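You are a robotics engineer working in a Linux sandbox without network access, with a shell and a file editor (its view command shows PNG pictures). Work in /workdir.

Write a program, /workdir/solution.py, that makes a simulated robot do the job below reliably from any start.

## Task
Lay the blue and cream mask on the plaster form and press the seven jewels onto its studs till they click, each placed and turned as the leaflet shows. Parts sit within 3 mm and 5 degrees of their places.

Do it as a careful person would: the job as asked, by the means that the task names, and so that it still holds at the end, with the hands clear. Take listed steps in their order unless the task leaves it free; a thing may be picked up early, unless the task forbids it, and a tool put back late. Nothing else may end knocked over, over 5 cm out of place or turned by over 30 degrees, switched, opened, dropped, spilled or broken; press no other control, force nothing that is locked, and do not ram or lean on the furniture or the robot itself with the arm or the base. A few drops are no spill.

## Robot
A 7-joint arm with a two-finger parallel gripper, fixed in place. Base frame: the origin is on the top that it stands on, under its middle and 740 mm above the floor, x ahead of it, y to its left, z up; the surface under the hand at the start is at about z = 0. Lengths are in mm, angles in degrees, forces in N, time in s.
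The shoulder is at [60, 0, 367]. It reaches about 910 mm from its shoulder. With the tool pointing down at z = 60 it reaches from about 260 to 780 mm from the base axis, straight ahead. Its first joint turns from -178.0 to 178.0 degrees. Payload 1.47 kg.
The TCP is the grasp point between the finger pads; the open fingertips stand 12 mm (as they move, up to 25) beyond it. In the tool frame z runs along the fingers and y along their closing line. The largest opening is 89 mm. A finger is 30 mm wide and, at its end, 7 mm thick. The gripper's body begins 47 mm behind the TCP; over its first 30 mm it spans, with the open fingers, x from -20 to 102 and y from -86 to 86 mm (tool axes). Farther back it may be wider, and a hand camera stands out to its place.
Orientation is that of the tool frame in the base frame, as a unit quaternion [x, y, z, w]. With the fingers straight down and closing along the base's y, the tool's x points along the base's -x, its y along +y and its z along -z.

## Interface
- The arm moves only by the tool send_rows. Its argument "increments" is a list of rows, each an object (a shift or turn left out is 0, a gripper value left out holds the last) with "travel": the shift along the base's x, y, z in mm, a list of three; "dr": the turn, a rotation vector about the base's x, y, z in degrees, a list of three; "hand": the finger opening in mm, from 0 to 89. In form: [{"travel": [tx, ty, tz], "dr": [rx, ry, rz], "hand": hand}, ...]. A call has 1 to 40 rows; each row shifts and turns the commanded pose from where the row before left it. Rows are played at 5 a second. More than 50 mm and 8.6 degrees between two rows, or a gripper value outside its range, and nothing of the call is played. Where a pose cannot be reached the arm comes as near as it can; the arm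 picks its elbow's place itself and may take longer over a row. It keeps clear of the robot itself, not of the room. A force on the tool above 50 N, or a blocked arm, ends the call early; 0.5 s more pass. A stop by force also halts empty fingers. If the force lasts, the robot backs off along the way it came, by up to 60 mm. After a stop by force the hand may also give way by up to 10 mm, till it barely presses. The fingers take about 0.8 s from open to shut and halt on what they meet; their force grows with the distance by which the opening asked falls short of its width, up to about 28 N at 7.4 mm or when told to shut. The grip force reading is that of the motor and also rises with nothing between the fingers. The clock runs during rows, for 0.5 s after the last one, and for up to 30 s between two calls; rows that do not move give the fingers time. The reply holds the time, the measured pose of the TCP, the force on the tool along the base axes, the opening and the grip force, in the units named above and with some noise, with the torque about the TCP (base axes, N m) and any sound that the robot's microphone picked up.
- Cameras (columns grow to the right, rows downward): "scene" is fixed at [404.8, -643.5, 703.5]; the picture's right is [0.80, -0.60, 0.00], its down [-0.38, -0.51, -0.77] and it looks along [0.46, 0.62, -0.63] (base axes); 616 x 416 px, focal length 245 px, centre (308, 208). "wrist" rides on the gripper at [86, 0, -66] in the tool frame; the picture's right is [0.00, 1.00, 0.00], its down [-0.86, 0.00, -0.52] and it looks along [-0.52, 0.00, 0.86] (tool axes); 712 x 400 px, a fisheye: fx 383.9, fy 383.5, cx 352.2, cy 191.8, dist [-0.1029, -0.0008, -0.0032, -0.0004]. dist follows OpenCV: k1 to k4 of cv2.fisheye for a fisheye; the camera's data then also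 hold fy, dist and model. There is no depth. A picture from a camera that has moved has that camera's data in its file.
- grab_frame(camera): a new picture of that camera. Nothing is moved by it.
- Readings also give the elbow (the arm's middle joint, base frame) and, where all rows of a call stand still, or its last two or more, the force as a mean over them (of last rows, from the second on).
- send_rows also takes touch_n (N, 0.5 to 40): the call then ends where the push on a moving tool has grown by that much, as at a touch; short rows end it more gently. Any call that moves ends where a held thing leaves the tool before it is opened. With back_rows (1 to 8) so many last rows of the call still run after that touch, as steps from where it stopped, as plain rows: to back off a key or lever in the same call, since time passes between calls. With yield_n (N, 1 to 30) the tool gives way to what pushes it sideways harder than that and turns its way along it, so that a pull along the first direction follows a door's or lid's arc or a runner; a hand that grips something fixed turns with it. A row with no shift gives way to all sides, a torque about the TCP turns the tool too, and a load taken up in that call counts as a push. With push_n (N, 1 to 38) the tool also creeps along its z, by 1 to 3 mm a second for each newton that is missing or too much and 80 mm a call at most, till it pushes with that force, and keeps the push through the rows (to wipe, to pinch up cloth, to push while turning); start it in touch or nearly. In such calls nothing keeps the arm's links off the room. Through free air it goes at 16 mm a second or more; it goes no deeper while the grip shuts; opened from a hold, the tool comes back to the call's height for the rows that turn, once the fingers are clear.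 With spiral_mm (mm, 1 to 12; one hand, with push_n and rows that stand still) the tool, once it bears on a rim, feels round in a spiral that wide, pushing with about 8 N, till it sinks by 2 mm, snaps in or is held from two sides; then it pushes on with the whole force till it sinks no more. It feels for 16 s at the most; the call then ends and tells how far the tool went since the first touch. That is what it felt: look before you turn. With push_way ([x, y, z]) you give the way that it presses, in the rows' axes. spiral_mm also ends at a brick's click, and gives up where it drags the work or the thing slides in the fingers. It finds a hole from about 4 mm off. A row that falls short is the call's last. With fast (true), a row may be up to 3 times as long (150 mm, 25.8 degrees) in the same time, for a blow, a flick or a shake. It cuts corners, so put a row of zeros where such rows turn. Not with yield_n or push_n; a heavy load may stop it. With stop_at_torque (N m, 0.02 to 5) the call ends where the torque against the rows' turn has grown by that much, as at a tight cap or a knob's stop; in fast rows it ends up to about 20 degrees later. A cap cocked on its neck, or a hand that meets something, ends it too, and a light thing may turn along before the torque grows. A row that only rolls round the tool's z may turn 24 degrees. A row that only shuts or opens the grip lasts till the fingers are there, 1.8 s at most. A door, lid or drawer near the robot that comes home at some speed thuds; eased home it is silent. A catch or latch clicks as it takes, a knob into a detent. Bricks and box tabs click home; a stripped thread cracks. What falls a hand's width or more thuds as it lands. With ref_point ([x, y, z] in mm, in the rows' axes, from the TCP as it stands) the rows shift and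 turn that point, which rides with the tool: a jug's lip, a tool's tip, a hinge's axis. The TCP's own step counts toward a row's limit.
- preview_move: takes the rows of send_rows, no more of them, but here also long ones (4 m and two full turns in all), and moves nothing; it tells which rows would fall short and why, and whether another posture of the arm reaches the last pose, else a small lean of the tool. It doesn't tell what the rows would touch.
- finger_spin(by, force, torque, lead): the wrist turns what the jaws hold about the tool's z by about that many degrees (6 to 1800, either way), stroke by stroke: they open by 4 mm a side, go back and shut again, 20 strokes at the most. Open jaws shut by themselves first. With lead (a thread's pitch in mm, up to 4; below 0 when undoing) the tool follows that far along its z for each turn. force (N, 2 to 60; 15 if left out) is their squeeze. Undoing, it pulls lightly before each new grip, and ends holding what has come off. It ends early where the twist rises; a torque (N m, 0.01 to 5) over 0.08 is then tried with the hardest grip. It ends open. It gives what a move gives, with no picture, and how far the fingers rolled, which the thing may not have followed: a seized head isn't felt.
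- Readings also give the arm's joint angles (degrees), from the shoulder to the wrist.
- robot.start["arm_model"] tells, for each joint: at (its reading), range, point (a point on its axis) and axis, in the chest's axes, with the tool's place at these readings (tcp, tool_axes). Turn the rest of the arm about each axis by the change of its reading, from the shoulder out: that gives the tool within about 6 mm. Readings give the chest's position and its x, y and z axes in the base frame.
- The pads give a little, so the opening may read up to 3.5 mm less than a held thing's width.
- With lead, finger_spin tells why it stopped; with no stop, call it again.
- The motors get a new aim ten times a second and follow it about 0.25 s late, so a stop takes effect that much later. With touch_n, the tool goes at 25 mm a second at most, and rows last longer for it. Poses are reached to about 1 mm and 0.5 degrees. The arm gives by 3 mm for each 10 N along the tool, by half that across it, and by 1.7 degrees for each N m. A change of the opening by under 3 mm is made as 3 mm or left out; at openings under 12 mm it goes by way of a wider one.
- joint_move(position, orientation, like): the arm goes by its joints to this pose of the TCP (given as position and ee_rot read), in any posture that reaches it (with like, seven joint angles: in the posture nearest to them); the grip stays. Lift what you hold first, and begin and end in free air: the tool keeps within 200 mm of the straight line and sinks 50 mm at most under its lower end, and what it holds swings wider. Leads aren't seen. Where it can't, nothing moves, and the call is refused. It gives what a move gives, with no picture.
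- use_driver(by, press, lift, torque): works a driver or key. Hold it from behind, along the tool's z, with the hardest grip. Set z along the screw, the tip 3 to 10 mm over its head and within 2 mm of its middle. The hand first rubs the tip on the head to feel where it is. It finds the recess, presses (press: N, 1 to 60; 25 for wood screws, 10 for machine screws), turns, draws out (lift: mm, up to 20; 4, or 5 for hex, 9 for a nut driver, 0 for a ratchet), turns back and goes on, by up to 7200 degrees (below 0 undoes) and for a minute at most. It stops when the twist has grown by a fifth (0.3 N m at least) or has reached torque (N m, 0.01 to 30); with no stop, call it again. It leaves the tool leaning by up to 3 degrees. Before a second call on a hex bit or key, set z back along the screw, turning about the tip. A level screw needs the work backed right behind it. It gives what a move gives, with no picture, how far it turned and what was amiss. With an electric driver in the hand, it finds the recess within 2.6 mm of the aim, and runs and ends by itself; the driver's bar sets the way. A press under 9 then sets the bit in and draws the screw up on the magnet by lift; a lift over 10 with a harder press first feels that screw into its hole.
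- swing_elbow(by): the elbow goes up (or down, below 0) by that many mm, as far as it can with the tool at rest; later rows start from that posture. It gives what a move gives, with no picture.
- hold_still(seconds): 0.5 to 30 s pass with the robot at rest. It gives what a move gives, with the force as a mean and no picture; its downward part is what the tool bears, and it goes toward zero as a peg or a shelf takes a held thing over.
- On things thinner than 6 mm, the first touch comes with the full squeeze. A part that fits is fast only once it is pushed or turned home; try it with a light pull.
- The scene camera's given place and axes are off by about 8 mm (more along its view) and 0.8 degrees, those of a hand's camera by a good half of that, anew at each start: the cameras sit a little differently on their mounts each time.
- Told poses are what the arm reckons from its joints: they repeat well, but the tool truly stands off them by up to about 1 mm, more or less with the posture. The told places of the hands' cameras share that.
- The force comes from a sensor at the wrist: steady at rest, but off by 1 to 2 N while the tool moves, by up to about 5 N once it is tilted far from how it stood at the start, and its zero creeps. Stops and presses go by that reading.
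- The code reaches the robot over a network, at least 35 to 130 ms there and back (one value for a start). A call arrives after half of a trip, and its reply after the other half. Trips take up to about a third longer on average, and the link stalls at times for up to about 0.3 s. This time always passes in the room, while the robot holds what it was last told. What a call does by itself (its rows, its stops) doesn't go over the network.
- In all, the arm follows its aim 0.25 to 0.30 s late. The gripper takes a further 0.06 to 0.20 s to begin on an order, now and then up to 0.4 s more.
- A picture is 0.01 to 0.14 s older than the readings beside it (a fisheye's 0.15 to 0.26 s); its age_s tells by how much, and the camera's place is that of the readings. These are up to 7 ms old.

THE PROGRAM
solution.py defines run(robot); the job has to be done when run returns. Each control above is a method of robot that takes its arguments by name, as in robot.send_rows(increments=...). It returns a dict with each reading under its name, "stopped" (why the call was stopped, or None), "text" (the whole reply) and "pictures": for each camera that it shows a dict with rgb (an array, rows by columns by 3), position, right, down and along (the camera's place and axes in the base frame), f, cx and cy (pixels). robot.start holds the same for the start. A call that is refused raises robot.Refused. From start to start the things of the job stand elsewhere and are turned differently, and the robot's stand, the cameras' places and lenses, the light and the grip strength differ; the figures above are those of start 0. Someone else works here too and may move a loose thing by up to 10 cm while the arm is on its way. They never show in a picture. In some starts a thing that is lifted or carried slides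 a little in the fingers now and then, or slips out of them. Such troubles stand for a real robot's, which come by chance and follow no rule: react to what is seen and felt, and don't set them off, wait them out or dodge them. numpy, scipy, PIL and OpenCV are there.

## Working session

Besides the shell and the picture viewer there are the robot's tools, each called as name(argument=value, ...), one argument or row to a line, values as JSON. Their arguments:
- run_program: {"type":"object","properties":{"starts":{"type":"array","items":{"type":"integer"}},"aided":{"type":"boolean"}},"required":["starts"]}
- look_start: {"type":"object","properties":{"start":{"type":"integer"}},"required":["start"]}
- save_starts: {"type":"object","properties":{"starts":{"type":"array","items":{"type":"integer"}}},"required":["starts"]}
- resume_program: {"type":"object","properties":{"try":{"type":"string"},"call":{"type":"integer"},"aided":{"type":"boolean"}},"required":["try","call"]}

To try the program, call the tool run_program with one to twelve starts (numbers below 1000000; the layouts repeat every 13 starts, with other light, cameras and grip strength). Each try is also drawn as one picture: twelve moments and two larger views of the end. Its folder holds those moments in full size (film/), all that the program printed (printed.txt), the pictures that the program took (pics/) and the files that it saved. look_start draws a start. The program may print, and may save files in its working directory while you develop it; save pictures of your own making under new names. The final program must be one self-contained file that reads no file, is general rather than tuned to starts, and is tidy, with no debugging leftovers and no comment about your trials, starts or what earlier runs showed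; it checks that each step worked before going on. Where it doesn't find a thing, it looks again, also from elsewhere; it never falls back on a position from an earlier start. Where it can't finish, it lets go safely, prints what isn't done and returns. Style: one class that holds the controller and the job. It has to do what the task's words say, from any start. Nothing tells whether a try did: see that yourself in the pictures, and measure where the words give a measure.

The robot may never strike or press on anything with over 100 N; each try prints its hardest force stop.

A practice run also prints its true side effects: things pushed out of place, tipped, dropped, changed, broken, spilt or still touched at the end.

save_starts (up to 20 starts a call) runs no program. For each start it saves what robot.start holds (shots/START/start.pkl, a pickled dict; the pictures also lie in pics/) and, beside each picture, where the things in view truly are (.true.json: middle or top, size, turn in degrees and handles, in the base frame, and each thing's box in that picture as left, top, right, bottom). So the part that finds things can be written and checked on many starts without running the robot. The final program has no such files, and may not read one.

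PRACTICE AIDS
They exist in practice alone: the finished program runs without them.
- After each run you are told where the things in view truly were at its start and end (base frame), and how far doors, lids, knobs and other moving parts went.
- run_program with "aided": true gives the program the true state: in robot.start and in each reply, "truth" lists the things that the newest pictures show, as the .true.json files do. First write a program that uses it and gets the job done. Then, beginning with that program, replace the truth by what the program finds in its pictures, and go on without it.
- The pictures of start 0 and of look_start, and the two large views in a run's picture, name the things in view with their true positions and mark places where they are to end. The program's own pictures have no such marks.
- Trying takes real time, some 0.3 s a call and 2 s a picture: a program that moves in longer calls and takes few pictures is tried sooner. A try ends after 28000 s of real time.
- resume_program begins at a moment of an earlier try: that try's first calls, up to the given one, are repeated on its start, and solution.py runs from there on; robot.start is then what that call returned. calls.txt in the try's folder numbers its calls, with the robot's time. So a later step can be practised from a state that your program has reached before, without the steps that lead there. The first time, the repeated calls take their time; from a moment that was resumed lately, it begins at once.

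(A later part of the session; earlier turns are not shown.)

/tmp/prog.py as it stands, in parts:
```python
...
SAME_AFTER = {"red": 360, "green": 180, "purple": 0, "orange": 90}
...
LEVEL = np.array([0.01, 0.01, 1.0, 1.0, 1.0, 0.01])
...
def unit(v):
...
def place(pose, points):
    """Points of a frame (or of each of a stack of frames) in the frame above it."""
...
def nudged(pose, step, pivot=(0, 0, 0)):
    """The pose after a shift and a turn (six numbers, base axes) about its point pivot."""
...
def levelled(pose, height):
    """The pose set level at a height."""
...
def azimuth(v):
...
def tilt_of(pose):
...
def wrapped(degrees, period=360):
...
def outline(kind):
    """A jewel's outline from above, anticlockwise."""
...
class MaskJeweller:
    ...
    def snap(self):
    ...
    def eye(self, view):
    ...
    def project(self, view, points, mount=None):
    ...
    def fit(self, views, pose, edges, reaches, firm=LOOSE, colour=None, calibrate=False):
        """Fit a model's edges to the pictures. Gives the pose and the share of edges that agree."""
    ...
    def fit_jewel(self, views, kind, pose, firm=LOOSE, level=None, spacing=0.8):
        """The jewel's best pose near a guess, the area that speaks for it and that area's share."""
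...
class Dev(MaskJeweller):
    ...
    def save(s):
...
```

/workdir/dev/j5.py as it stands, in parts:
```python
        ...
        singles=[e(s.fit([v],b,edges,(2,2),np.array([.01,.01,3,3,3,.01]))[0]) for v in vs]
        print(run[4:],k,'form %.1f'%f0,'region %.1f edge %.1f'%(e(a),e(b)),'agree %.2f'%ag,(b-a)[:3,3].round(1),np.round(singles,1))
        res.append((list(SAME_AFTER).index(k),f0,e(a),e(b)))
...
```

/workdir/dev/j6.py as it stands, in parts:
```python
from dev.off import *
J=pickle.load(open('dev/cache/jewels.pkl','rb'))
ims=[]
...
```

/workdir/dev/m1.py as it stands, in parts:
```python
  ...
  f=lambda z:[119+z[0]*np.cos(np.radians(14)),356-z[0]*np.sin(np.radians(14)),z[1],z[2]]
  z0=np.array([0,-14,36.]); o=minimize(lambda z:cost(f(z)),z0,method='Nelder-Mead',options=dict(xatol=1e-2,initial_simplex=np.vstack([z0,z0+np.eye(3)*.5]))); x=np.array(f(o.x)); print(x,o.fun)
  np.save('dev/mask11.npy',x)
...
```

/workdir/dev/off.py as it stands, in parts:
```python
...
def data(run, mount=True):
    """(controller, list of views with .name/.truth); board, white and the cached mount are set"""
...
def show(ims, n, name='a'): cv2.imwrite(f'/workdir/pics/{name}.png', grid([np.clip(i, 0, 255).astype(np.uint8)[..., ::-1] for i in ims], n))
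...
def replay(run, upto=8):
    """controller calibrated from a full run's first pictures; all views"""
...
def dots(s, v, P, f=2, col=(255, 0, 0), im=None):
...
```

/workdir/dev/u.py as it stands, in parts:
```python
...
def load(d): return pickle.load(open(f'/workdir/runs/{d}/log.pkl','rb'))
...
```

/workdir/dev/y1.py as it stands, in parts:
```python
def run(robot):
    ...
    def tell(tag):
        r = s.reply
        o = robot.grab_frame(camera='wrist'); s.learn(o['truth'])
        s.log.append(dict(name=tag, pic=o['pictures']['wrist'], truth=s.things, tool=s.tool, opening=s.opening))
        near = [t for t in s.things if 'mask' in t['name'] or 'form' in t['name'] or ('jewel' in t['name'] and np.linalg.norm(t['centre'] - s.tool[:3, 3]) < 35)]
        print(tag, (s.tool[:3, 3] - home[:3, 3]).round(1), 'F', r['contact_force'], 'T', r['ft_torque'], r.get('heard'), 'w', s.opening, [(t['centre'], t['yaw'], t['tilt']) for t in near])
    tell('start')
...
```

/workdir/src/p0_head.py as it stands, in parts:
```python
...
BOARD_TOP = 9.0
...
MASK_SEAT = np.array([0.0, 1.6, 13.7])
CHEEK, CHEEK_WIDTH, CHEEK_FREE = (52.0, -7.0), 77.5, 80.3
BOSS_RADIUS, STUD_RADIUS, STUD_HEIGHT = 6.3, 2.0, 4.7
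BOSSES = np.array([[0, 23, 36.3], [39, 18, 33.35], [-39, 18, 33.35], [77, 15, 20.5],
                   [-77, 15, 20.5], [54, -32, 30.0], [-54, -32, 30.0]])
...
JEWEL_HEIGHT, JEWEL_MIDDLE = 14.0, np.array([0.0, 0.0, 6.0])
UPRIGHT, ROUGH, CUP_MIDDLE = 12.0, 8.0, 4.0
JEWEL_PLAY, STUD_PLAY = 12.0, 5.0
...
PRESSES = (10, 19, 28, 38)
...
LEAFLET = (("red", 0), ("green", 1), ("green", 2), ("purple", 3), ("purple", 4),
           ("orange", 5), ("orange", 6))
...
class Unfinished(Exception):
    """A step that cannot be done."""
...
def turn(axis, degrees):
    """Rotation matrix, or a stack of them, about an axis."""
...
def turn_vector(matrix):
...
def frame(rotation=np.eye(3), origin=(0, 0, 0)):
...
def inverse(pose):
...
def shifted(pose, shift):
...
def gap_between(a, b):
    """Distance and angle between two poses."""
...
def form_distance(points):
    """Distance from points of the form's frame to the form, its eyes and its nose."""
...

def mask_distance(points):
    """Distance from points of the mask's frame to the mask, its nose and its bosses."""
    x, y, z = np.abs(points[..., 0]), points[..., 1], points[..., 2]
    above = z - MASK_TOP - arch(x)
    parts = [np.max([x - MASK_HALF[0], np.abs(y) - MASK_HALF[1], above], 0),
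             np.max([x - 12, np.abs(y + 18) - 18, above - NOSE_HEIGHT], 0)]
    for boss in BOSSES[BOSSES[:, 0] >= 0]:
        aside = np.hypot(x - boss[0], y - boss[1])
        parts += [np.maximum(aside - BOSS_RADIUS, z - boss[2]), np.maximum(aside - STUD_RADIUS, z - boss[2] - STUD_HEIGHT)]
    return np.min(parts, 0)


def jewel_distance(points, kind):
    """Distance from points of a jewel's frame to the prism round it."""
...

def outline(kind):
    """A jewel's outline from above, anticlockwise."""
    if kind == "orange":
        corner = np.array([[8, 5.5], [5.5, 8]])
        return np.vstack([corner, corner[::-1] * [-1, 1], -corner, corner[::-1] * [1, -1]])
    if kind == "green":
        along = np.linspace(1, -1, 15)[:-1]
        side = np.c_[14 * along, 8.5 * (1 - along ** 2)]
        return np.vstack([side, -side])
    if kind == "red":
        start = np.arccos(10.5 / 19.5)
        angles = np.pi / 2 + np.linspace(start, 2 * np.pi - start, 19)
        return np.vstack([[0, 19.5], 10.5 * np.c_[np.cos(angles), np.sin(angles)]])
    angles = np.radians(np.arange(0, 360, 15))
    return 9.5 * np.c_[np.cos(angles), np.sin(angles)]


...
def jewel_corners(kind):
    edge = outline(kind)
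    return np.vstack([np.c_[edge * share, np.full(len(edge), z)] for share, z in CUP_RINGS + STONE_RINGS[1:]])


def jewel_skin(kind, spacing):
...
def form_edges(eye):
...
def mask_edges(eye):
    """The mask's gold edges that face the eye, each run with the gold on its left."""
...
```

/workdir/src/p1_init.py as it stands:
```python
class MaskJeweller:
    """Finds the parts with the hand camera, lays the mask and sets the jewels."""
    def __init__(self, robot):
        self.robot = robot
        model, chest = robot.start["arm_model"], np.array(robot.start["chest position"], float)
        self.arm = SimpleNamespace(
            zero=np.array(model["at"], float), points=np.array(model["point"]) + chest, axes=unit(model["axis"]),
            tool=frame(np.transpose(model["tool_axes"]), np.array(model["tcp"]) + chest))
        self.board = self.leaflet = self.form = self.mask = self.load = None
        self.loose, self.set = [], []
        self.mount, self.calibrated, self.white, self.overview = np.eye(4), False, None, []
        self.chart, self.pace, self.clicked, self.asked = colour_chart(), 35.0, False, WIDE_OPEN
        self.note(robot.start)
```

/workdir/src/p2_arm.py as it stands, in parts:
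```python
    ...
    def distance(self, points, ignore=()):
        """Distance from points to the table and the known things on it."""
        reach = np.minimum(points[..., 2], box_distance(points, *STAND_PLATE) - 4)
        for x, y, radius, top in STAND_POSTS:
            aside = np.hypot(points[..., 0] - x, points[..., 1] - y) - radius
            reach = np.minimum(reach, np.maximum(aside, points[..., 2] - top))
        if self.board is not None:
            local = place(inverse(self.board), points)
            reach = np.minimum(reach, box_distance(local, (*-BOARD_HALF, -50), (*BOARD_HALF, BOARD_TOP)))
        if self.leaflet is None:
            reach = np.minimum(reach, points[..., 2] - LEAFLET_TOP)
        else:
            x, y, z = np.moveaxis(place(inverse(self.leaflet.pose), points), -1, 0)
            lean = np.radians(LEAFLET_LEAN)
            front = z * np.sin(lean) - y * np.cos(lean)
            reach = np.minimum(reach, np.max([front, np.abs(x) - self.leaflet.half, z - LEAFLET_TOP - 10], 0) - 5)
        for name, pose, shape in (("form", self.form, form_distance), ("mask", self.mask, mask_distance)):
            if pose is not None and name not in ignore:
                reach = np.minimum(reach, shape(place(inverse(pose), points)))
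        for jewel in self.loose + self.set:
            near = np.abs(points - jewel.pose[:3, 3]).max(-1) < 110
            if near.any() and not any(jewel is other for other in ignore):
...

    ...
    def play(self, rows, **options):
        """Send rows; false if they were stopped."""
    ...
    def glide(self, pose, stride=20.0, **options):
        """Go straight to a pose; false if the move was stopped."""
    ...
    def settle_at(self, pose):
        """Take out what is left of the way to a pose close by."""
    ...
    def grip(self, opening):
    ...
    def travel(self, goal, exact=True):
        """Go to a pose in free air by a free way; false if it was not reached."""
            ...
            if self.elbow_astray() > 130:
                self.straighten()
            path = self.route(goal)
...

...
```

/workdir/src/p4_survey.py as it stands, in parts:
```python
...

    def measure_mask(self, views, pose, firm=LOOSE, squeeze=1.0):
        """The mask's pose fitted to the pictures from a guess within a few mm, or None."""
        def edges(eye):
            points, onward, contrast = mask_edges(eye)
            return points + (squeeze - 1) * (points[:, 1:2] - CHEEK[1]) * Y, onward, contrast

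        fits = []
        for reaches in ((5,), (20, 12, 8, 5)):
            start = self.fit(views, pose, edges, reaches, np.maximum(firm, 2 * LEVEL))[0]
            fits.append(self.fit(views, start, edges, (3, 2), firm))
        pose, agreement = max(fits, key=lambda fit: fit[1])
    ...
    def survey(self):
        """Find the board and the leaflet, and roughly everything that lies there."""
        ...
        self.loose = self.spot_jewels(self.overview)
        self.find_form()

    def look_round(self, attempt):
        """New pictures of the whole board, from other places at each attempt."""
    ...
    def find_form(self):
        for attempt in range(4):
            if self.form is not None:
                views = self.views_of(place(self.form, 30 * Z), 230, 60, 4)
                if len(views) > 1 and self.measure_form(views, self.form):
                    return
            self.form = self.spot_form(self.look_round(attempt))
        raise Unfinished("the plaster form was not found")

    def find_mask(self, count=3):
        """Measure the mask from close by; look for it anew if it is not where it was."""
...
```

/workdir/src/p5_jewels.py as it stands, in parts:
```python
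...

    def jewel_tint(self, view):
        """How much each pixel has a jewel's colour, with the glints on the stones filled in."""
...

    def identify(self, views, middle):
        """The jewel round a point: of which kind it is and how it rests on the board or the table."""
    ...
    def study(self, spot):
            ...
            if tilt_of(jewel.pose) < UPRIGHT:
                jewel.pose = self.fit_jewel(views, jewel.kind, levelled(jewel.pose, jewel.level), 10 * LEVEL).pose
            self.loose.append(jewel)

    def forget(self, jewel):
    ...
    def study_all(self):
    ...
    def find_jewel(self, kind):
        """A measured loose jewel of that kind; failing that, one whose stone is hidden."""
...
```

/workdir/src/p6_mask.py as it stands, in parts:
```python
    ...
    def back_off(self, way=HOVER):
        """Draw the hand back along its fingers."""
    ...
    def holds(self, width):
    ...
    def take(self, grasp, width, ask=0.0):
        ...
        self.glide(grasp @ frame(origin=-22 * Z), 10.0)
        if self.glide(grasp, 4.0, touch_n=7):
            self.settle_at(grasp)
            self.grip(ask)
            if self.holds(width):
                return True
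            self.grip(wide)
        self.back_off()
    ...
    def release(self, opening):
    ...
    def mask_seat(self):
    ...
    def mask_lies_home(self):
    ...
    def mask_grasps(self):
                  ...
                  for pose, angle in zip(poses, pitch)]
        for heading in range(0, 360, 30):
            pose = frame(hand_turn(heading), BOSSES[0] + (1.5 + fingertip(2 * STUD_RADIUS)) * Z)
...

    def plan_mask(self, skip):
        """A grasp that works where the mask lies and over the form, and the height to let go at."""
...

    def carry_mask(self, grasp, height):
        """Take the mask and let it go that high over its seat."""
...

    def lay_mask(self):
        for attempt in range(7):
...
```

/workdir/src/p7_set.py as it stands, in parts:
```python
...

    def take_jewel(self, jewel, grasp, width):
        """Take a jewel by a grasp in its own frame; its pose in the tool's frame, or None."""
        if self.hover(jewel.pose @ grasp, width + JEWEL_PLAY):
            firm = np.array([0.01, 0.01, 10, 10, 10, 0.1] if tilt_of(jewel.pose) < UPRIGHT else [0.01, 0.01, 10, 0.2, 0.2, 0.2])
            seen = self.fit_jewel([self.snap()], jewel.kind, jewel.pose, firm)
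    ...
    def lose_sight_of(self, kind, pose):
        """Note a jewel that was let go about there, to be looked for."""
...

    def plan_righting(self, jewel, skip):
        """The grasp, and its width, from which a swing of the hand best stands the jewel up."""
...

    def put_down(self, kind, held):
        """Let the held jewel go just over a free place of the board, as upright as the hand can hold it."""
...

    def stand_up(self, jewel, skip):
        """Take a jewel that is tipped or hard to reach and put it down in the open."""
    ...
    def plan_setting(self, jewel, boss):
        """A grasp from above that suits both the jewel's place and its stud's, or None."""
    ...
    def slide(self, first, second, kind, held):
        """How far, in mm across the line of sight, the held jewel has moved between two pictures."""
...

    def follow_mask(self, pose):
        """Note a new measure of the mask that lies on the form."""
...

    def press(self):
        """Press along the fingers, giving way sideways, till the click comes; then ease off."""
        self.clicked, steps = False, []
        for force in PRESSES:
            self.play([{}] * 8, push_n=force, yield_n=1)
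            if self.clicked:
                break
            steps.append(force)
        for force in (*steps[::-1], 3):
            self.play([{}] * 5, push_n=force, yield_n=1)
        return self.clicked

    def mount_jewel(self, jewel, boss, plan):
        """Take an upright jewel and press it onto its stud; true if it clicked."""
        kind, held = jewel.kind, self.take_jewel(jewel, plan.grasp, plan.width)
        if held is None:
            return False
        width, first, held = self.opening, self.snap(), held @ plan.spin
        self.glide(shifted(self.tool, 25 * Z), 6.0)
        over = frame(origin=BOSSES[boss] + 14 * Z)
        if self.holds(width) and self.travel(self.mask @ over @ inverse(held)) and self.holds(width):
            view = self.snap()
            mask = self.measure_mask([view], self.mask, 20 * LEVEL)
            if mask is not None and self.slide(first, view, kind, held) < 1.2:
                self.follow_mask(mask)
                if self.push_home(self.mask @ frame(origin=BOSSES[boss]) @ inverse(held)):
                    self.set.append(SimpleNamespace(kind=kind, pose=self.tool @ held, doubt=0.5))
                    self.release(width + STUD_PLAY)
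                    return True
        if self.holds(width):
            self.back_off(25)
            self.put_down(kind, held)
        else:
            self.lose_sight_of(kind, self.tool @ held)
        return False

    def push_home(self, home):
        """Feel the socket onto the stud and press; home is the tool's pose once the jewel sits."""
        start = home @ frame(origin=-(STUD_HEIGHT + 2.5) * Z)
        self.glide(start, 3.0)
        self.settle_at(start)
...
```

View /workdir/pics/a.png

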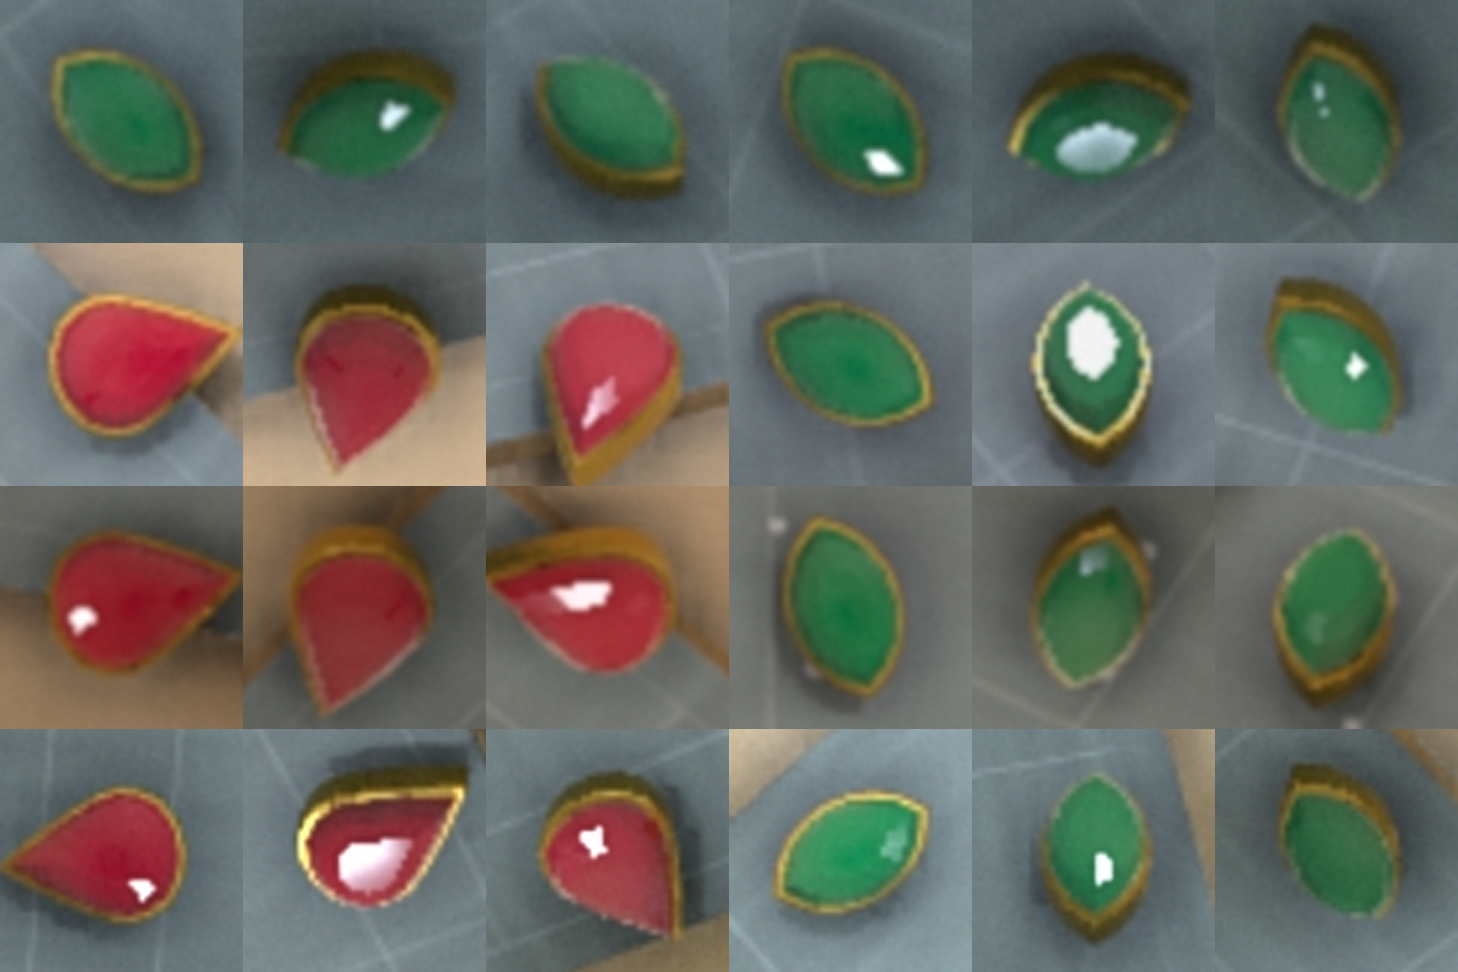

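```bash
cd /workdir && cat > dev/j7.py <<'EOF'
from dev.off import *
import time
J=pickle.load(open('dev/cache/jewels.pkl','rb'))
def ring(kind,step=0.5):
    edge=outline(kind)
    return np.vstack([np.linspace(a,b,int(np.linalg.norm(b-a)/step+.5) or 1,endpoint=False) for a,b in zip(edge,np.roll(edge,-1,0))])
def rimfit(s,v,k,pose,blur=0.8):
    sig=cv2.GaussianBlur((v.rgb[...,:2].min(-1)-v.rgb[...,2]),(0,0),blur)
    e=ring(k)
    def P(x):
        return place(nudged(pose,[x[0],x[1],0,0,0,x[2]*4]),np.c_[e*(0.96+x[3:5]/12),np.full(len(e),8.0)])
    def cost(x):
        u=s.project(v,P(x))
        return -ndimage.map_coordinates(sig,u.T[::-1],order=1).mean()
    r=minimize(cost,np.zeros(5),method='Nelder-Mead',options=dict(initial_simplex=np.vstack([np.zeros(5),0.4*np.eye(5)]),xatol=.005,fatol=1e-3))
    return nudged(pose,[r.x[0],r.x[1],0,0,0,r.x[2]*4]),r.x,-r.fun,P(r.x)
res=[];ims=[]
for run in RUNS:
    s,V=data(run)
    ft=[t for t in s.T if 'form' in t['name']][0]
    f0=wrapped(azimuth(s.form[:3,0])-ft['yaw']) if s.form is not None else np.nan
    for r,n,k,p,level in J:
        if r!=run or k=='purple' or tilt_of(p)>12: continue
        t=json.loads(n); vs=[v for v in V if v.name==n]
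        if t['tilt']>3: continue
        per=SAME_AFTER[k]; e=lambda q: wrapped(azimuth(q[:3,0])-t['yaw'],per)
        a=s.fit_jewel(vs,k,levelled(p,level),10*LEVEL).pose
        v=vs[0]; steep=np.degrees(np.arccos(unit(s.eye(v)-a[:3,3])[2]))
        b,x,val,P=rimfit(s,v,k,a)
        top=s.fit_jewel([v],k,a,np.array([.01,.01,10,10,10,.01])).pose
        print(run[4:],k,'form %.1f'%f0,'region %.1f top %.1f rim %.1f'%(e(a),e(top),e(b)),'steep %.0f'%steep,x.round(2),'%.0f'%val)
        res.append((list(SAME_AFTER).index(k),f0,e(a),e(top),e(b)))
R=np.array(res)
for i in (0,1,3):
    r=R[R[:,0]==i]; print(i,len(r),'mean',np.nanmean(r[:,1:],0),'sd',np.nanstd(r[:,1:],0),'rel',np.nanstd(r[:,2:]-r[:,1:2],0))
EOF
dev/py dev/j7.py
```

```text
start13 green form -0.4 region 1.7 top 0.4 rim -0.2 steep 3 [ 0.41  0.53 -0.48 -0.12 -0.06] 28
start13 green form -0.4 region 1.0 top 1.5 rim -0.7 steep 3 [-0.56 -0.06 -0.43 -0.16 -0.06] 23
start13 orange form -0.4 region -1.5 top -0.7 rim 42.7 steep 3 [ -1.73  -0.2   11.05 -11.52 -11.52] 72
start13 orange form -0.4 region -0.6 top -0.3 rim 34.6 steep 3 [  1.74   0.28   8.8  -11.51 -11.52] 75
start1 red form 0.0 region 1.6 top 2.4 rim -0.2 steep 3 [ 0.19  0.22 -0.44 -0.29 -0.42] 45
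start1 green form 0.0 region 0.9 top 1.4 rim 0.5 steep 2 [ 0.02  0.08 -0.11 -0.2  -0.18] 34
start1 green form 0.0 region -0.3 top -0.8 rim -0.2 steep 1 [-0.16  0.18  0.01 -0.16 -0.18] 34
start1 orange form 0.0 region -0.9 top 0.3 rim 39.7 steep 2 [  0.87  -0.24  10.14 -11.52 -11.52] 117
start1 orange form 0.0 region -1.5 top 0.8 rim -42.9 steep 2 [ -0.05  -0.09  12.14 -11.52 -11.52] 120
start2 red form 0.5 region 0.6 top 1.0 rim 0.4 steep 3 [ 0.35  0.49 -0.03 -0.31 -0.53] 24
start2 green form 0.5 region -0.1 top 3.3 rim 0.3 steep 1 [ 0.1  -0.35  0.1  -0.17 -0.21] 25
start2 orange form 0.5 region -0.3 top -0.1 rim 23.3 steep 1 [  0.08   0.19   5.89 -11.52 -11.52] 78
start16 red form 0.1 region 0.3 top 2.6 rim 0.0 steep 2 [ 0.26  0.32 -0.06 -0.18 -0.38] 24
start16 green form 0.1 region 0.0 top 2.5 rim 0.1 steep 1 [-0.19  0.01  0.02 -0.19 -0.14] 32
start16 green form 0.1 region -0.0 top -0.7 rim 0.2 steep 1 [ 0.3  -0.3   0.05 -0.05 -0.04] 24
start16 orange form 0.1 region -1.3 top -1.5 rim 31.1 steep 1 [  0.54  -0.15   8.11 -11.52 -11.52] 110
start16 orange form 0.1 region -5.7 top -4.6 rim -37.3 steep 1 [ -0.62  -1.24  14.62 -11.53 -11.48] 86
start17 red form -0.1 region 0.2 top 0.1 rim 0.5 steep 3 [-0.34  0.48  0.08 -0.32 -0.5 ] 39
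start17 green form -0.1 region -0.2 top 0.1 rim -0.1 steep 1 [-0.02  0.06  0.02 -0.13 -0.11] 29
start17 green form -0.1 region -2.0 top -0.0 rim -0.3 steep 1 [-0.29  0.24  0.44 -0.18 -0.26] 42
start17 orange form -0.1 region -0.0 top -0.2 rim -39.1 steep 1 [  0.07  -0.1   12.73 -11.52 -11.52] 68
start17 orange form -0.1 region -2.1 top -2.7 rim 39.2 steep 2 [ -0.71   1.16  10.32 -11.52 -11.52] 105
start18 green form 0.2 region 1.8 top 2.2 rim 0.4 steep 14 [-0.53 -0.36 -0.36 -0.05 -0.21] 30
start18 orange form 0.2 region -0.6 top -0.6 rim 14.4 steep 2 [  0.1    0.92   3.76 -11.52 -11.52] 90
start18 orange form 0.2 region -0.1 top -0.2 rim -41.5 steep 1 [ -0.75   0.28  12.15 -11.52 -11.52] 73
start6 red form 0.6 region 0.3 top 0.0 rim 1.0 steep 2 [-0.6   0.74  0.17 -0.24 -0.44] 38
start6 green form 0.6 region 0.9 top 0.3 rim 0.4 steep 1 [-0.11 -0.06 -0.13 -0.06 -0.11] 27
start6 green form 0.6 region 1.0 top 0.3 rim 0.3 steep 1 [-0.18  0.12 -0.19 -0.19 -0.2 ] 41
start6 orange form 0.6 region 0.8 top 1.9 rim 38.2 steep 1 [ -0.47   1.11   9.33 -11.52 -11.52] 95
start7 red form 0.2 region 0.2 top -0.2 rim 0.7 steep 2 [-0.04  0.11  0.15 -0.14 -0.31] 20
start7 green form 0.2 region 0.6 top 0.4 rim 0.1 steep 1 [-0.25  0.04 -0.12 -0.13 -0.03] 21
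start7 orange form 0.2 region -0.6 top -0.7 rim -33.3 steep 1 [ -1.31   0.35  14.32 -11.52 -11.52] 82
start7 orange form 0.2 region -0.3 top 0.0 rim -14.7 steep 1 [ -0.19  -0.39  18.89 -11.52 -11.52] 79
start8 red form -0.5 region -2.3 top -4.2 rim -0.7 steep 2 [-0.12 -0.8   0.39 -0.37 -0.53] 27
start8 orange form -0.5 region -0.2 top -0.1 rim -29.2 steep 1 [  0.19  -0.12  15.25 -11.52 -11.52] 89
start22 red form 0.2 region 1.3 top -1.6 rim 1.4 steep 1 [ 0.86  0.36  0.04 -0.07 -0.37] 31
start22 green form 0.2 region 2.5 top 2.0 rim -0.0 steep 1 [ 0.46 -0.8  -0.64 -0.2  -0.27] 39
start22 green form 0.2 region -1.2 top -2.6 rim 0.6 steep 0 [-0.73  0.61  0.44 -0.3  -0.21] 42
start22 orange form 0.2 region -2.0 top 0.7 rim 39.3 steep 1 [  1.48  -0.55  10.33 -11.52 -11.52] 113
start22 orange form 0.2 region 1.3 top -1.4 rim -39.2 steep 1 [  0.21  -0.    12.38 -11.52 -11.52] 92
start24 red form -0.4 region 2.8 top 2.5 rim -0.4 steep 1 [-0.85 -0.13 -0.8  -0.26 -0.45] 33
start24 green form -0.4 region -0.2 top -2.9 rim 0.0 steep 0 [-0.28  0.05  0.06 -0.13 -0.18] 48
start24 green form -0.4 region -0.1 top 0.9 rim -0.1 steep 1 [ 0.02 -0.19  0.01 -0.07 -0.18] 36
start24 orange form -0.4 region 0.7 top 0.5 rim -30.4 steep 1 [ -0.99   0.4   14.74 -11.74 -11.52] 118
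start24 orange form -0.4 region -0.2 top -0.3 rim 35.0 steep 0 [  0.76  -0.33   8.78 -11.52 -11.52] 93
start12 green form -0.1 region 1.8 top 2.3 rim -0.9 steep 14 [-0.66 -0.64 -0.68 -0.17 -0.35] 33
start12 green form -0.1 region -0.7 top -0.5 rim 0.3 steep 1 [-0.05 -0.1   0.24 -0.25 -0.15] 28
start12 orange form -0.1 region -0.6 top -0.6 rim -29.2 steep 1 [ -0.76   0.18  15.35 -11.52 -11.52] 91
start12 orange form -0.1 region 0.3 top -1.1 rim -42.4 steep 1 [  0.71  -0.28  11.83 -11.5  -11.52] 69
0 9 mean [0.08 0.54 0.29 0.32] sd [0.36 1.28 2.1  0.66] rel [1.3  2.05 0.46]
1 19 mean [0.04 0.4  0.54 0.04] sd [0.31 1.1  1.6  0.37] rel [1.1  1.56 0.31]
3 21 mean [ 0.01 -0.73 -0.52 -1.98] sd [ 0.3   1.41  1.29 35.03] rel [ 1.45  1.3  35.01]
```

```bash
cd /workdir && cat > dev/j8.py <<'EOF'
from dev.off import *
J=pickle.load(open('dev/cache/jewels.pkl','rb'))
def ring(kind,step=0.5):
    edge=outline(kind)
    P=np.vstack([np.linspace(a,b,int(np.linalg.norm(b-a)/step+.5) or 1,endpoint=False) for a,b in zip(edge,np.roll(edge,-1,0))])
    t=unit(np.roll(P,-1,0)-np.roll(P,1,0))
    return P,t[:,::-1]*[1,-1]
def rimfit(s,v,k,pose,win,wout,blur=0.6,off=1.0):
    sig=cv2.GaussianBlur((v.rgb[...,:2].min(-1)-v.rgb[...,2]),(0,0),blur)
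    e,nrm=ring(k)
    def cost(x):
        T=nudged(pose,[x[0],x[1],0,0,0,x[2]*4]); tot=0
        for d,w in ((-off,win),(0,1),(off,wout)):
            u=s.project(v,place(T,np.c_[e+nrm*(d-0.65+x[3]),np.full(len(e),8.0)]))
            tot+=w*ndimage.map_coordinates(sig,u.T[::-1],order=1).mean()
        return -tot
    r=minimize(cost,np.zeros(4),method='Nelder-Mead',options=dict(initial_simplex=np.vstack([np.zeros(4),0.4*np.eye(4)]),xatol=.005,fatol=1e-3))
    return nudged(pose,[r.x[0],r.x[1],0,0,0,r.x[2]*4]),r.x,-r.fun
res=[]
for run in RUNS:
    s,V=data(run)
    ft=[t for t in s.T if 'form' in t['name']][0]
    f0=wrapped(azimuth(s.form[:3,0])-ft['yaw']) if s.form is not None else np.nan
    for r,n,k,p,level in J:
        if r!=run or tilt_of(p)>12: continue
        t=json.loads(n); vs=[v for v in V if v.name==n]
        if t['tilt']>3: continue
        per=SAME_AFTER[k] or 1e-3; e=lambda q: wrapped(azimuth(q[:3,0])-t['yaw'],per)
        a=s.fit_jewel(vs,k,levelled(p,level),10*LEVEL).pose
        v=vs[0]
        F=[rimfit(s,v,k,a,*w) for w in ((0,-1),(-.3,-.7),(-.5,-.5))]
        if k=='orange': print(run[4:],k,'form %.1f'%f0,'region %.1f'%e(a),np.round([e(f[0]) for f in F],1),F[0][1].round(2),np.round([f[2] for f in F]))
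        res.append((list(SAME_AFTER).index(k),f0,e(a),*[e(f[0]) for f in F],*[f[1][3] for f in F],np.hypot(*F[0][1][:2]),F[0][2]))
R=np.array(res)
for i in (0,1,2,3):
    r=R[R[:,0]==i]; print(i,len(r),'mean',np.nanmean(r[:,1:],0),'rel sd',np.nanstd(r[:,2:6]-r[:,1:2],0),'max',np.abs(r[:,2:6]-r[:,1:2]).max(0),'min val',r[:,-1].min())
EOF
dev/py dev/j8.py
```

```text
start13 orange form -0.4 region -1.5 [-1.1 -1.3 -1.4] [-0.05 -0.49  0.09  0.33] [23. 13.  7.]
start13 orange form -0.4 region -0.6 [-1.8 -1.7 -2.3] [ 0.11  0.68 -0.32  0.41] [26. 14.  7.]
start1 orange form 0.0 region -0.9 [0.6 0.3 0.3] [0.07 0.32 0.37 0.34] [40. 23. 14.]
start1 orange form 0.0 region -1.5 [0.4 0.  0.4] [0.11 0.13 0.48 0.33] [38. 21. 11.]
start2 orange form 0.5 region -0.3 [-0.   0.3 -0.4] [-0.01  0.2   0.06  0.39] [29. 17. 10.]
start16 orange form 0.1 region -1.3 [0.4 0.1 0.7] [ 0.3  -0.05  0.44  0.35] [37. 21. 12.]
start16 orange form 0.1 region -5.7 [-0.1  0.1 -0.1] [-0.32 -0.15  1.41  0.34] [27. 16.  8.]
start17 orange form -0.1 region -0.0 [-0.6 -0.3 -0.2] [-0.29  0.32 -0.14  0.27] [27. 16. 11.]
start17 orange form -0.1 region -2.1 [-0.2 -0.3 -0.2] [-0.26  0.34  0.46  0.33] [42. 25. 15.]
start18 orange form 0.2 region -0.6 [-1.1 -0.7 -0.3] [-0.   -0.07 -0.11  0.41] [32. 19. 11.]
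start18 orange form 0.2 region -0.1 [-0.9 -0.7 -0.3] [-0.01  0.27 -0.2   0.29] [25. 15.  8.]
start6 orange form 0.6 region 0.8 [0.6 0.8 0.6] [-0.11 -0.01 -0.07  0.29] [29. 17. 10.]
start7 orange form 0.2 region -0.6 [0.  0.5 0.2] [ 0.16 -0.26  0.15  0.2 ] [25. 15.  9.]
start7 orange form 0.2 region -0.3 [0.5 0.6 1. ] [-0.02  0.03  0.2   0.17] [17. 10.  6.]
start8 orange form -0.5 region -0.2 [-1.2 -1.3 -1.6] [-0.35  0.16 -0.25  0.39] [34. 20. 11.]
start22 orange form 0.2 region -2.0 [0.1 0.5 0.6] [ 0.44 -0.65  0.53  0.19] [34. 20. 11.]
start22 orange form 0.2 region 1.3 [0.7 0.7 0.7] [ 0.1   0.67 -0.14  0.15] [22. 13.  7.]
start24 orange form -0.4 region 0.7 [-0.4 -0.3  0.2] [-0.37  0.36 -0.27  0.36] [36. 21. 11.]
start24 orange form -0.4 region -0.2 [-0.1 -0.6 -1. ] [-0.09  0.25  0.03  0.39] [30. 17. 10.]
start12 orange form -0.1 region -0.6 [-1.  -1.2 -1.1] [-0.33 -0.24 -0.11  0.31] [28. 16.  8.]
start12 orange form -0.1 region 0.3 [-0.5 -0.7 -0.8] [-0.13 -0.08 -0.2   0.26] [21. 12.  7.]
0 9 mean [ 0.08  0.54  0.26  0.27  0.26  0.33  0.09 -0.07  0.64 25.03] rel sd [1.3  0.3  0.25 0.33] max [3.19 0.61 0.49 0.63] min val 13.079751014709473
1 19 mean [ 0.04  0.4   0.02  0.05 -0.01  0.53  0.28  0.11  0.4  26.54] rel sd [1.1  0.42 0.43 0.43] max [2.32 0.88 0.92 0.93] min val 12.943103790283203
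2 21 mean [ 0.09  0.   -0.   -0.   -0.    0.64  0.36  0.19  0.54 14.5 ] rel sd [0.32 0.32 0.32 0.32] max [0.58 0.58 0.58 0.58] min val 7.355078220367432
3 21 mean [ 0.01 -0.73 -0.26 -0.24 -0.24  0.31  0.15  0.01  0.35 29.62] rel sd [1.45 0.58 0.52 0.68] max [5.88 1.48 1.3  1.94] min val 16.806949615478516
```

```bash
cd /workdir && cp -r src src_018 && python3 - <<'EOF'
import re
def sub(f,a,b,n=1):
    t=open(f).read(); assert t.count(a)>=1,(f,a); assert n!=1 or t.count(a)==1,(f,a,t.count(a)); open(f,'w').write(t.replace(a,b))
# --- head
sub('src/p0_head.py','''def mask_distance(points):
    """Distance from points of the mask's frame to the mask, its nose and its bosses."""''','''def mask_distance(points, jewels):
    """Distance from points of the mask's frame to the mask, its nose, its bosses and its jewels."""''')
sub('src/p0_head.py','''z - boss[2] - STUD_HEIGHT)]
    return np.min(parts, 0)''','''z - boss[2] - STUD_HEIGHT)]
    return np.min(parts + [jewel_distance(points - BOSSES[boss], kind) - 0.5 for boss, kind in jewels.items()], 0)''')
sub('src/p0_head.py','''def outline(kind):
    """A jewel's outline from above, anticlockwise."""
''','''def finer(ring, spacing):
    """A closed line with points put in between its corners."""
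    return np.vstack([np.linspace(a, b, int(np.linalg.norm(b - a) / spacing + 0.5) or 1, endpoint=False)
                      for a, b in zip(ring, np.roll(ring, -1, 0))])


def outline(kind):
    """A jewel's outline from above, anticlockwise."""
''')
sub('src/p0_head.py','''    edge = outline(kind)
    edge = np.vstack([np.linspace(a, b, int(np.linalg.norm(b - a) / spacing + 0.5) or 1, endpoint=False)
                      for a, b in zip(edge, np.roll(edge, -1, 0))])
    profile =''','''    edge = finer(outline(kind), spacing)
    profile =''')
sub('src/p0_head.py','UPRIGHT, ROUGH, CUP_MIDDLE = 12.0, 8.0, 4.0','CUP_MIDDLE, RIM_HEIGHT, RIM_INSET = 4.0, 8.0, 0.45\nUPRIGHT, ROUGH = 12.0, 8.0')
# --- init, arm
sub('src/p1_init.py','self.loose, self.set = [], []','self.loose, self.set = [], {}')
sub('src/p2_arm.py','''        for name, pose, shape in (("form", self.form, form_distance), ("mask", self.mask, mask_distance)):
            if pose is not None and name not in ignore:
                reach = np.minimum(reach, shape(place(inverse(pose), points)))
        for jewel in self.loose + self.set:''','''        if self.form is not None:
            reach = np.minimum(reach, form_distance(place(inverse(self.form), points)))
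        if self.mask is not None and "mask" not in ignore:
            reach = np.minimum(reach, mask_distance(place(inverse(self.mask), points), self.set))
        for jewel in self.loose:''')
# --- mask measuring leaves out what jewels hide
sub('src/p4_survey.py','''            points, onward, contrast = mask_edges(eye)
            return points + (squeeze - 1) * (points[:, 1:2] - CHEEK[1]) * Y, onward, contrast
''','''            points, onward, contrast = mask_edges(eye)
            sights = points[:, None] + unit(eye - points)[:, None] * np.arange(0, 40, 3)[:, None]
            bare = np.ones(len(points), bool)
            for boss, kind in self.set.items():
                bare &= jewel_distance(sights - BOSSES[boss], kind).min(1) > 1.5
            return (points + (squeeze - 1) * (points[:, 1:2] - CHEEK[1]) * Y)[bare], onward[bare], contrast[bare]
''')
# --- rim
sub('src/p5_jewels.py','''    def jewel_tint(self, view):''','''    def trace_rim(self, view, kind, pose):
        """An upright jewel's pose refined by its gold rim, if the view looks down on it."""
        if unit(place(inverse(pose), self.eye(view)))[2] < 0.9:
            return pose
        yellow = cv2.GaussianBlur(view.rgb[..., :2].min(-1) - view.rgb[..., 2], (0, 0), 0.6)
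        rim = np.pad(finer(outline(kind), 0.5), ((0, 0), (0, 1)), constant_values=RIM_HEIGHT)
        outward = np.cross(unit(np.roll(rim, -1, 0) - np.roll(rim, 1, 0)), Z)

        def moved(step):
            return pose @ frame(turn(Z, 4 * step[2]), [*step[:2], 0])

        def cost(step):
            rings = rim + outward * (np.array([-1, 0, 1]) + step[3] - RIM_INSET)[:, None, None]
            pixels = self.project(view, place(moved(step), rings))
            return ndimage.map_coordinates(yellow, pixels.T[::-1], order=1).mean(0) @ [0.3, -1, 0.7]

        start = np.vstack([np.zeros(4), 0.4 * np.eye(4)])
        step = minimize(cost, start[0], method="Nelder-Mead", options={"initial_simplex": start, "xatol": 0.01, "fatol": 0.01}).x
        return moved(step) if np.abs(step).max() < 2 else pose

    def jewel_tint(self, view):''')
sub('src/p5_jewels.py','''                jewel.pose = self.fit_jewel(views, jewel.kind, levelled(jewel.pose, jewel.level), 10 * LEVEL).pose
''','''                pose = self.fit_jewel(views, jewel.kind, levelled(jewel.pose, jewel.level), 10 * LEVEL).pose
                jewel.pose = self.trace_rim(views[0], jewel.kind, pose)
''')
# --- take
sub('src/p6_mask.py','''        if self.glide(grasp, 4.0, touch_n=7):
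            self.settle_at(grasp)
            self.grip(ask)''','''        if self.glide(grasp, 4.0, touch_n=7):
            self.settle_at(grasp)
        elif gap_between(self.tool, grasp)[0] < 2.5:
            self.back_off(1.0)
        if gap_between(self.tool, grasp)[0] < 3.5:
            self.grip(ask)''')
sub('src/p6_mask.py','''        for heading in range(0, 360, 30):''','''        for heading in range(0, 360, 30) if not self.set else ():''')
t=open('src/p6_mask.py').read()
t=t[:t.index('    def lay_mask(self):')]+'''    def follow_form(self, views):
        """Measure the form anew in pictures of the mask that lies on it."""
        fits = [self.fit(views, guess, form_edges, (8, 4, 2, 2), LEVEL)
                for guess in (self.mask @ frame(origin=-MASK_SEAT), self.form)]
        pose, agreement = max(fits, key=lambda fit: fit[1])
        if agreement > 0.5:
            self.form = pose
        else:
            self.find_form()

    def lay_mask(self):
        """See to it that the mask lies home on the form; gives the pictures that show it there."""
        for attempt in range(7):
            views = self.find_mask()
            if self.mask[2, 3] > BOARD_TOP + 6:
                self.follow_form(views)
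            if self.mask_lies_home():
                return views
            self.carry_mask(*self.plan_mask(attempt // 2))
        raise Unfinished("the mask does not lie home on the form")
'''
open('src/p6_mask.py','w').write(t)
# --- setting
sub('src/p7_set.py','[0.01, 0.01, 10, 10, 10, 0.1] if','[0.01, 0.01, 10, 10, 10, 10] if')
t=open('src/p7_set.py').read()
t=t[:t.index('    def follow_mask(self, pose):')]+'''    def press(self):
        """Press along the fingers, giving way sideways, till the click comes; then ease off."""
        steps = []
        for force in PRESSES:
            self.play([{}] * 8, push_n=force, yield_n=1)
            if self.clicked:
                break
            steps.append(force)
        for force in (*steps[::-1], 3):
            self.play([{}] * 5, push_n=force, yield_n=1)

    def push_home(self, home):
        """Feel the socket onto the stud and press; home is the tool's pose once the jewel sits."""
        start, self.clicked = home @ frame(origin=-(STUD_HEIGHT + 2.5) * Z), False
        self.glide(start, 3.0)
        self.settle_at(start)
        self.glide(home @ frame(origin=2 * Z), 1.0, touch_n=5)
        self.press()
        return self.clicked

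    def mount_jewel(self, jewel, boss, plan):
        """Take an upright jewel and press it onto its stud; true if the mask was touched."""
        kind, held, touched = jewel.kind, self.take_jewel(jewel, plan.grasp, plan.width), False
        if held is None:
            return False
        width, first, held = self.opening, self.snap(), held @ plan.spin
        self.glide(shifted(self.tool, 25 * Z), 6.0)
        over = frame(origin=BOSSES[boss] + 14 * Z)
        if self.holds(width) and self.travel(self.mask @ over @ inverse(held)) and self.holds(width):
            view = self.snap()
            mask = self.measure_mask([view], self.mask, 20 * LEVEL)
            touched = True
            if mask is not None and self.slide(first, view, kind, held) < 1.2:
                if self.push_home(mask @ frame(origin=BOSSES[boss]) @ inverse(held)):
                    self.set[boss] = kind
                    self.release(width + STUD_PLAY)
                    return True
        if self.holds(width):
            self.back_off(25)
            self.put_down(kind, held)
        else:
            self.lose_sight_of(kind, self.tool @ held)
        return touched

    def misfit(self, views, boss):
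        """How far, in mm and degrees, a set jewel is seen to sit from its place; None if it is not there."""
        kind, seat = self.set[boss], self.mask @ frame(origin=BOSSES[boss])
        seen = self.fit_jewel(views, kind, seat, np.array([0.01, 0.01, 0.01, 0.3, 0.3, 0.01]))
        if seen.share < 0.35:
            return None
        off = inverse(seat) @ self.trace_rim(views[0], kind, seen.pose)
        return np.linalg.norm(off[:3, 3]), abs(azimuth(off[:3, 0])) * bool(SAME_AFTER[kind])

    def inspect(self):
        """Check the mask and the jewels on it; a jewel that is gone is to be set again."""
        views = self.lay_mask()
        self.misfits = {boss: self.misfit(views, boss) for boss in self.set}
        for boss in [boss for boss, misfit in self.misfits.items() if misfit is None]:
            self.lose_sight_of(self.set.pop(boss), self.mask @ frame(origin=BOSSES[boss]))

    def set_jewel(self, kind, boss, attempt):
        """Do the next thing that brings a jewel of that kind onto its stud."""
        jewel = self.find_jewel(kind)
        plan = self.plan_setting(jewel, boss) if jewel.kind == kind and tilt_of(jewel.pose) < UPRIGHT else None
        if plan is None:
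            self.stand_up(jewel, 3 * (attempt // 3))
        elif self.mount_jewel(jewel, boss, plan):
            self.inspect()

    # ------------------------------------------------------------------ the job

    def work(self):
        self.survey()
        self.study_all()
        self.lay_mask()
        attempts = [0] * len(BOSSES)
        while len(self.set) < len(LEAFLET):
            kind, boss = next(step for step in LEAFLET if step[1] not in self.set)
            if attempts[boss] == 12:
                raise Unfinished(f"a {kind} jewel would not go onto its stud")
            self.set_jewel(kind, boss, attempts[boss])
            attempts[boss] += 1
'''
open('src/p7_set.py','w').write(t)
EOF
cat > dev/full.py <<'EOF'


_out = open('trace.txt', 'w')
def _say(*a): print(*a, file=_out, flush=True)

def _trace(name, fmt):
    base = getattr(MaskJeweller, name)
    def wrap(s, *a, **k):
        s.tag = name if name in ('study', 'find_mask', 'find_form', 'carry_mask', 'mount_jewel', 'stand_up', 'look_round') else s.tag
        out = base(s, *a, **k)
        try:
            text = fmt(s, out, *a, **k)
            if text is not None: _say('[%d|%d] %s' % (s.calls, len(s.log), name), text)
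        except Exception as e: _say(name, 'fmt failed', repr(e))
        return out
    setattr(Dev, name, wrap)

def _p(T): return '%s yaw %.1f tilt %.1f' % (T[:3, 3].round(1), azimuth(T[:3, 0]), tilt_of(T)) if T is not None else None
def _rel(a, b):
    d = inverse(a) @ b
    return '%s %s' % (d[:3, 3].round(1), turn_vector(d[:3, :3]).round(1))
def _true(s, word, at, r=40):
    T = sorted([t for t in s.things if word in t['name'] and np.linalg.norm(t['centre'] - at) < r], key=lambda t: np.linalg.norm(t['centre'] - at))[:1]
    return ''.join('{%s %s y%.0f t%d}' % (t['name'][:6], np.int32(t['centre']), t['yaw'], t['tilt']) for t in T)
_trace('find_form', lambda s, o: _p(s.form) + _true(s, 'form', s.form[:3, 3]))
_trace('find_mask', lambda s, o, *a: _p(s.mask) + _true(s, 'mask', s.mask[:3, 3]) + ' %.2f' % s.agreement)
_trace('follow_form', lambda s, o, *a: 'rel seat ' + _rel(s.mask_seat(), s.mask))
_trace('identify', lambda s, o, v, m: '%s %s share %.2f views %d' % (o.kind, _p(o.pose), o.share, len(v)) + _true(s, 'jewel', place(o.pose, JEWEL_MIDDLE), 15))
_trace('look_round', lambda s, o, a: (a, len(o)))
_trace('plan_mask', lambda s, o, k: '%.0f %.0f %.0f' % (o[0].cost, o[0].width, o[1]))
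_trace('take', lambda s, o, g, w, *a: '%s want %.1f got %.1f' % (o, w, s.opening))
_trace('take_jewel', lambda s, o, j, g, w: None if o is not None else 'FAILED')
_trace('travel', lambda s, o, g, **k: None if o else 'FAILED %s %s' % (_p(g), s.reply['stopped']))
_trace('play', lambda s, o, r, **k: None if o or k.get('touch_n') == 5 and len(r) > 7 else 'stopped: %s' % s.reply['stopped'])
_trace('measure_mask', lambda s, o, v, p, *a: 'NONE %.2f' % s.agreement if o is None else ('moved ' + _rel(p, o) + ' %.2f' % s.agreement if len(v) == 1 else None))
_trace('plan_righting', lambda s, o, j, k: '%s tilt %.0f hand %.0f pitch %.0f' % (j.kind, tilt_of(j.pose), 180 - tilt_of(j.pose @ o[0]), 180 - tilt_of(o[0])))
_trace('put_down', lambda s, o, k, h: _p(s.loose[-1].pose))
_trace('inspect', lambda s, o: ' '.join('%d:%s' % (b, 'GONE' if m is None else '%.1f/%.1f' % m) for b, m in s.misfits.items()))
def _held(view_index, s, kind):
    l = s.log[view_index]
    T = [t for t in l['truth'] if kind in t['name'] and np.linalg.norm(t['centre'] - l['tool'][:3, 3]) < 90]
    T = sorted(T, key=lambda t: np.linalg.norm(t['centre'] - l['tool'][:3, 3]))[:1]
    return ''.join('%s y%.0f t%d' % (place(inverse(l['tool']), t['centre']).round(1), wrapped(t['yaw'] - azimuth(l['tool'][:3, 0])), t['tilt']) for t in T)
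_trace('slide', lambda s, o, a, b, k, h: '%.1f' % o + ' %s > %s' % (_held(-2, s, k), _held(-1, s, k)))
_trace('straighten', lambda s, o: '')

def _press(s):
    say = lambda: '%s F%s' % ((inverse(s.home) @ s.tool)[:3, 3].round(1), np.round(s.reply['contact_force']))
    a = say(); out = MaskJeweller.press(s)
    _say('[%d] press' % s.calls, s.clicked, a, '->', say(), turn_vector((inverse(s.home) @ s.tool)[:3, :3]).round(1), 'click at', s.click_force)
    return out
Dev.press = _press
def _home(s, home):
    s.home = home
    return MaskJeweller.push_home(s, home)
Dev.push_home = _home

class Counted:
    def __init__(c, robot, s): c.robot, c.s = robot, s
    def __getattr__(c, name):
        f = getattr(c.robot, name)
        if name in ('start', 'Refused'): return f
        def call(**k):
            c.s.calls += 1
            r = f(**k)
            if r.get('heard'):
                c.s.click_force = k.get('push_n')
                if r['heard'] != 'snap': _say('[%d] HEARD' % c.s.calls, r['heard'])
            return r
        return call


def run(robot):
    s = Dev(robot); s.calls = 0; s.click_force = None; s.robot = Counted(robot, s)
    try:
        s.work()
        _say('DONE'); print('DONE')
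    except Unfinished as e:
        _say('UNFINISHED', e); print('UNFINISHED', e)
    finally:
        s.save()
EOF
dev/mk.sh full; cat > dev/t1.py <<'EOF'
from dev.off import *
s,get,L=replay('018_start3')
import types
for i in (37,43,48):
    pass
V=[get(i) for i in (74,75)]; s.set={b:k for k,b in LEAFLET}
print(s.measure_mask(V,s.mask)[:3,3],s.agreement)
print([s.misfit(V,b) for b in s.set])
s.set={}; v=get(37); s.set={}
print(s.fit([v],s.form,form_edges,(8,4,2),20*LEVEL)[1], s.fit([v],shifted(s.form,[30,20,0]),form_edges,(8,4,2),20*LEVEL)[1])
a=dots(s,v,place(s.form,form_edges(place(inverse(s.form),s.eye(v)))[0]),f=1)
v=get(68); s.set={}
show([a,v.rgb,V[0].rgb,V[1].rgb],2)
EOF
dev/py dev/t1.py
```

```text
[ 597.3  -158.27   22.22] 0.9621052631578947
[(np.float64(2.1132453021740143), np.float64(0.16074981207943115)), (np.float64(1.7511099015129477), np.float64(1.6969072458529126)), (np.float64(1.767652064847345), np.float64(0.15454848144191072)), None, (np.float64(1.9119327504930066), np.float64(0.0)), (np.float64(2.788081447039521), np.float64(0.7439413130332753)), (np.float64(1.750036009397663), np.float64(1.8270932136537013))]
0.5579710144927537 0.14383561643835616
```

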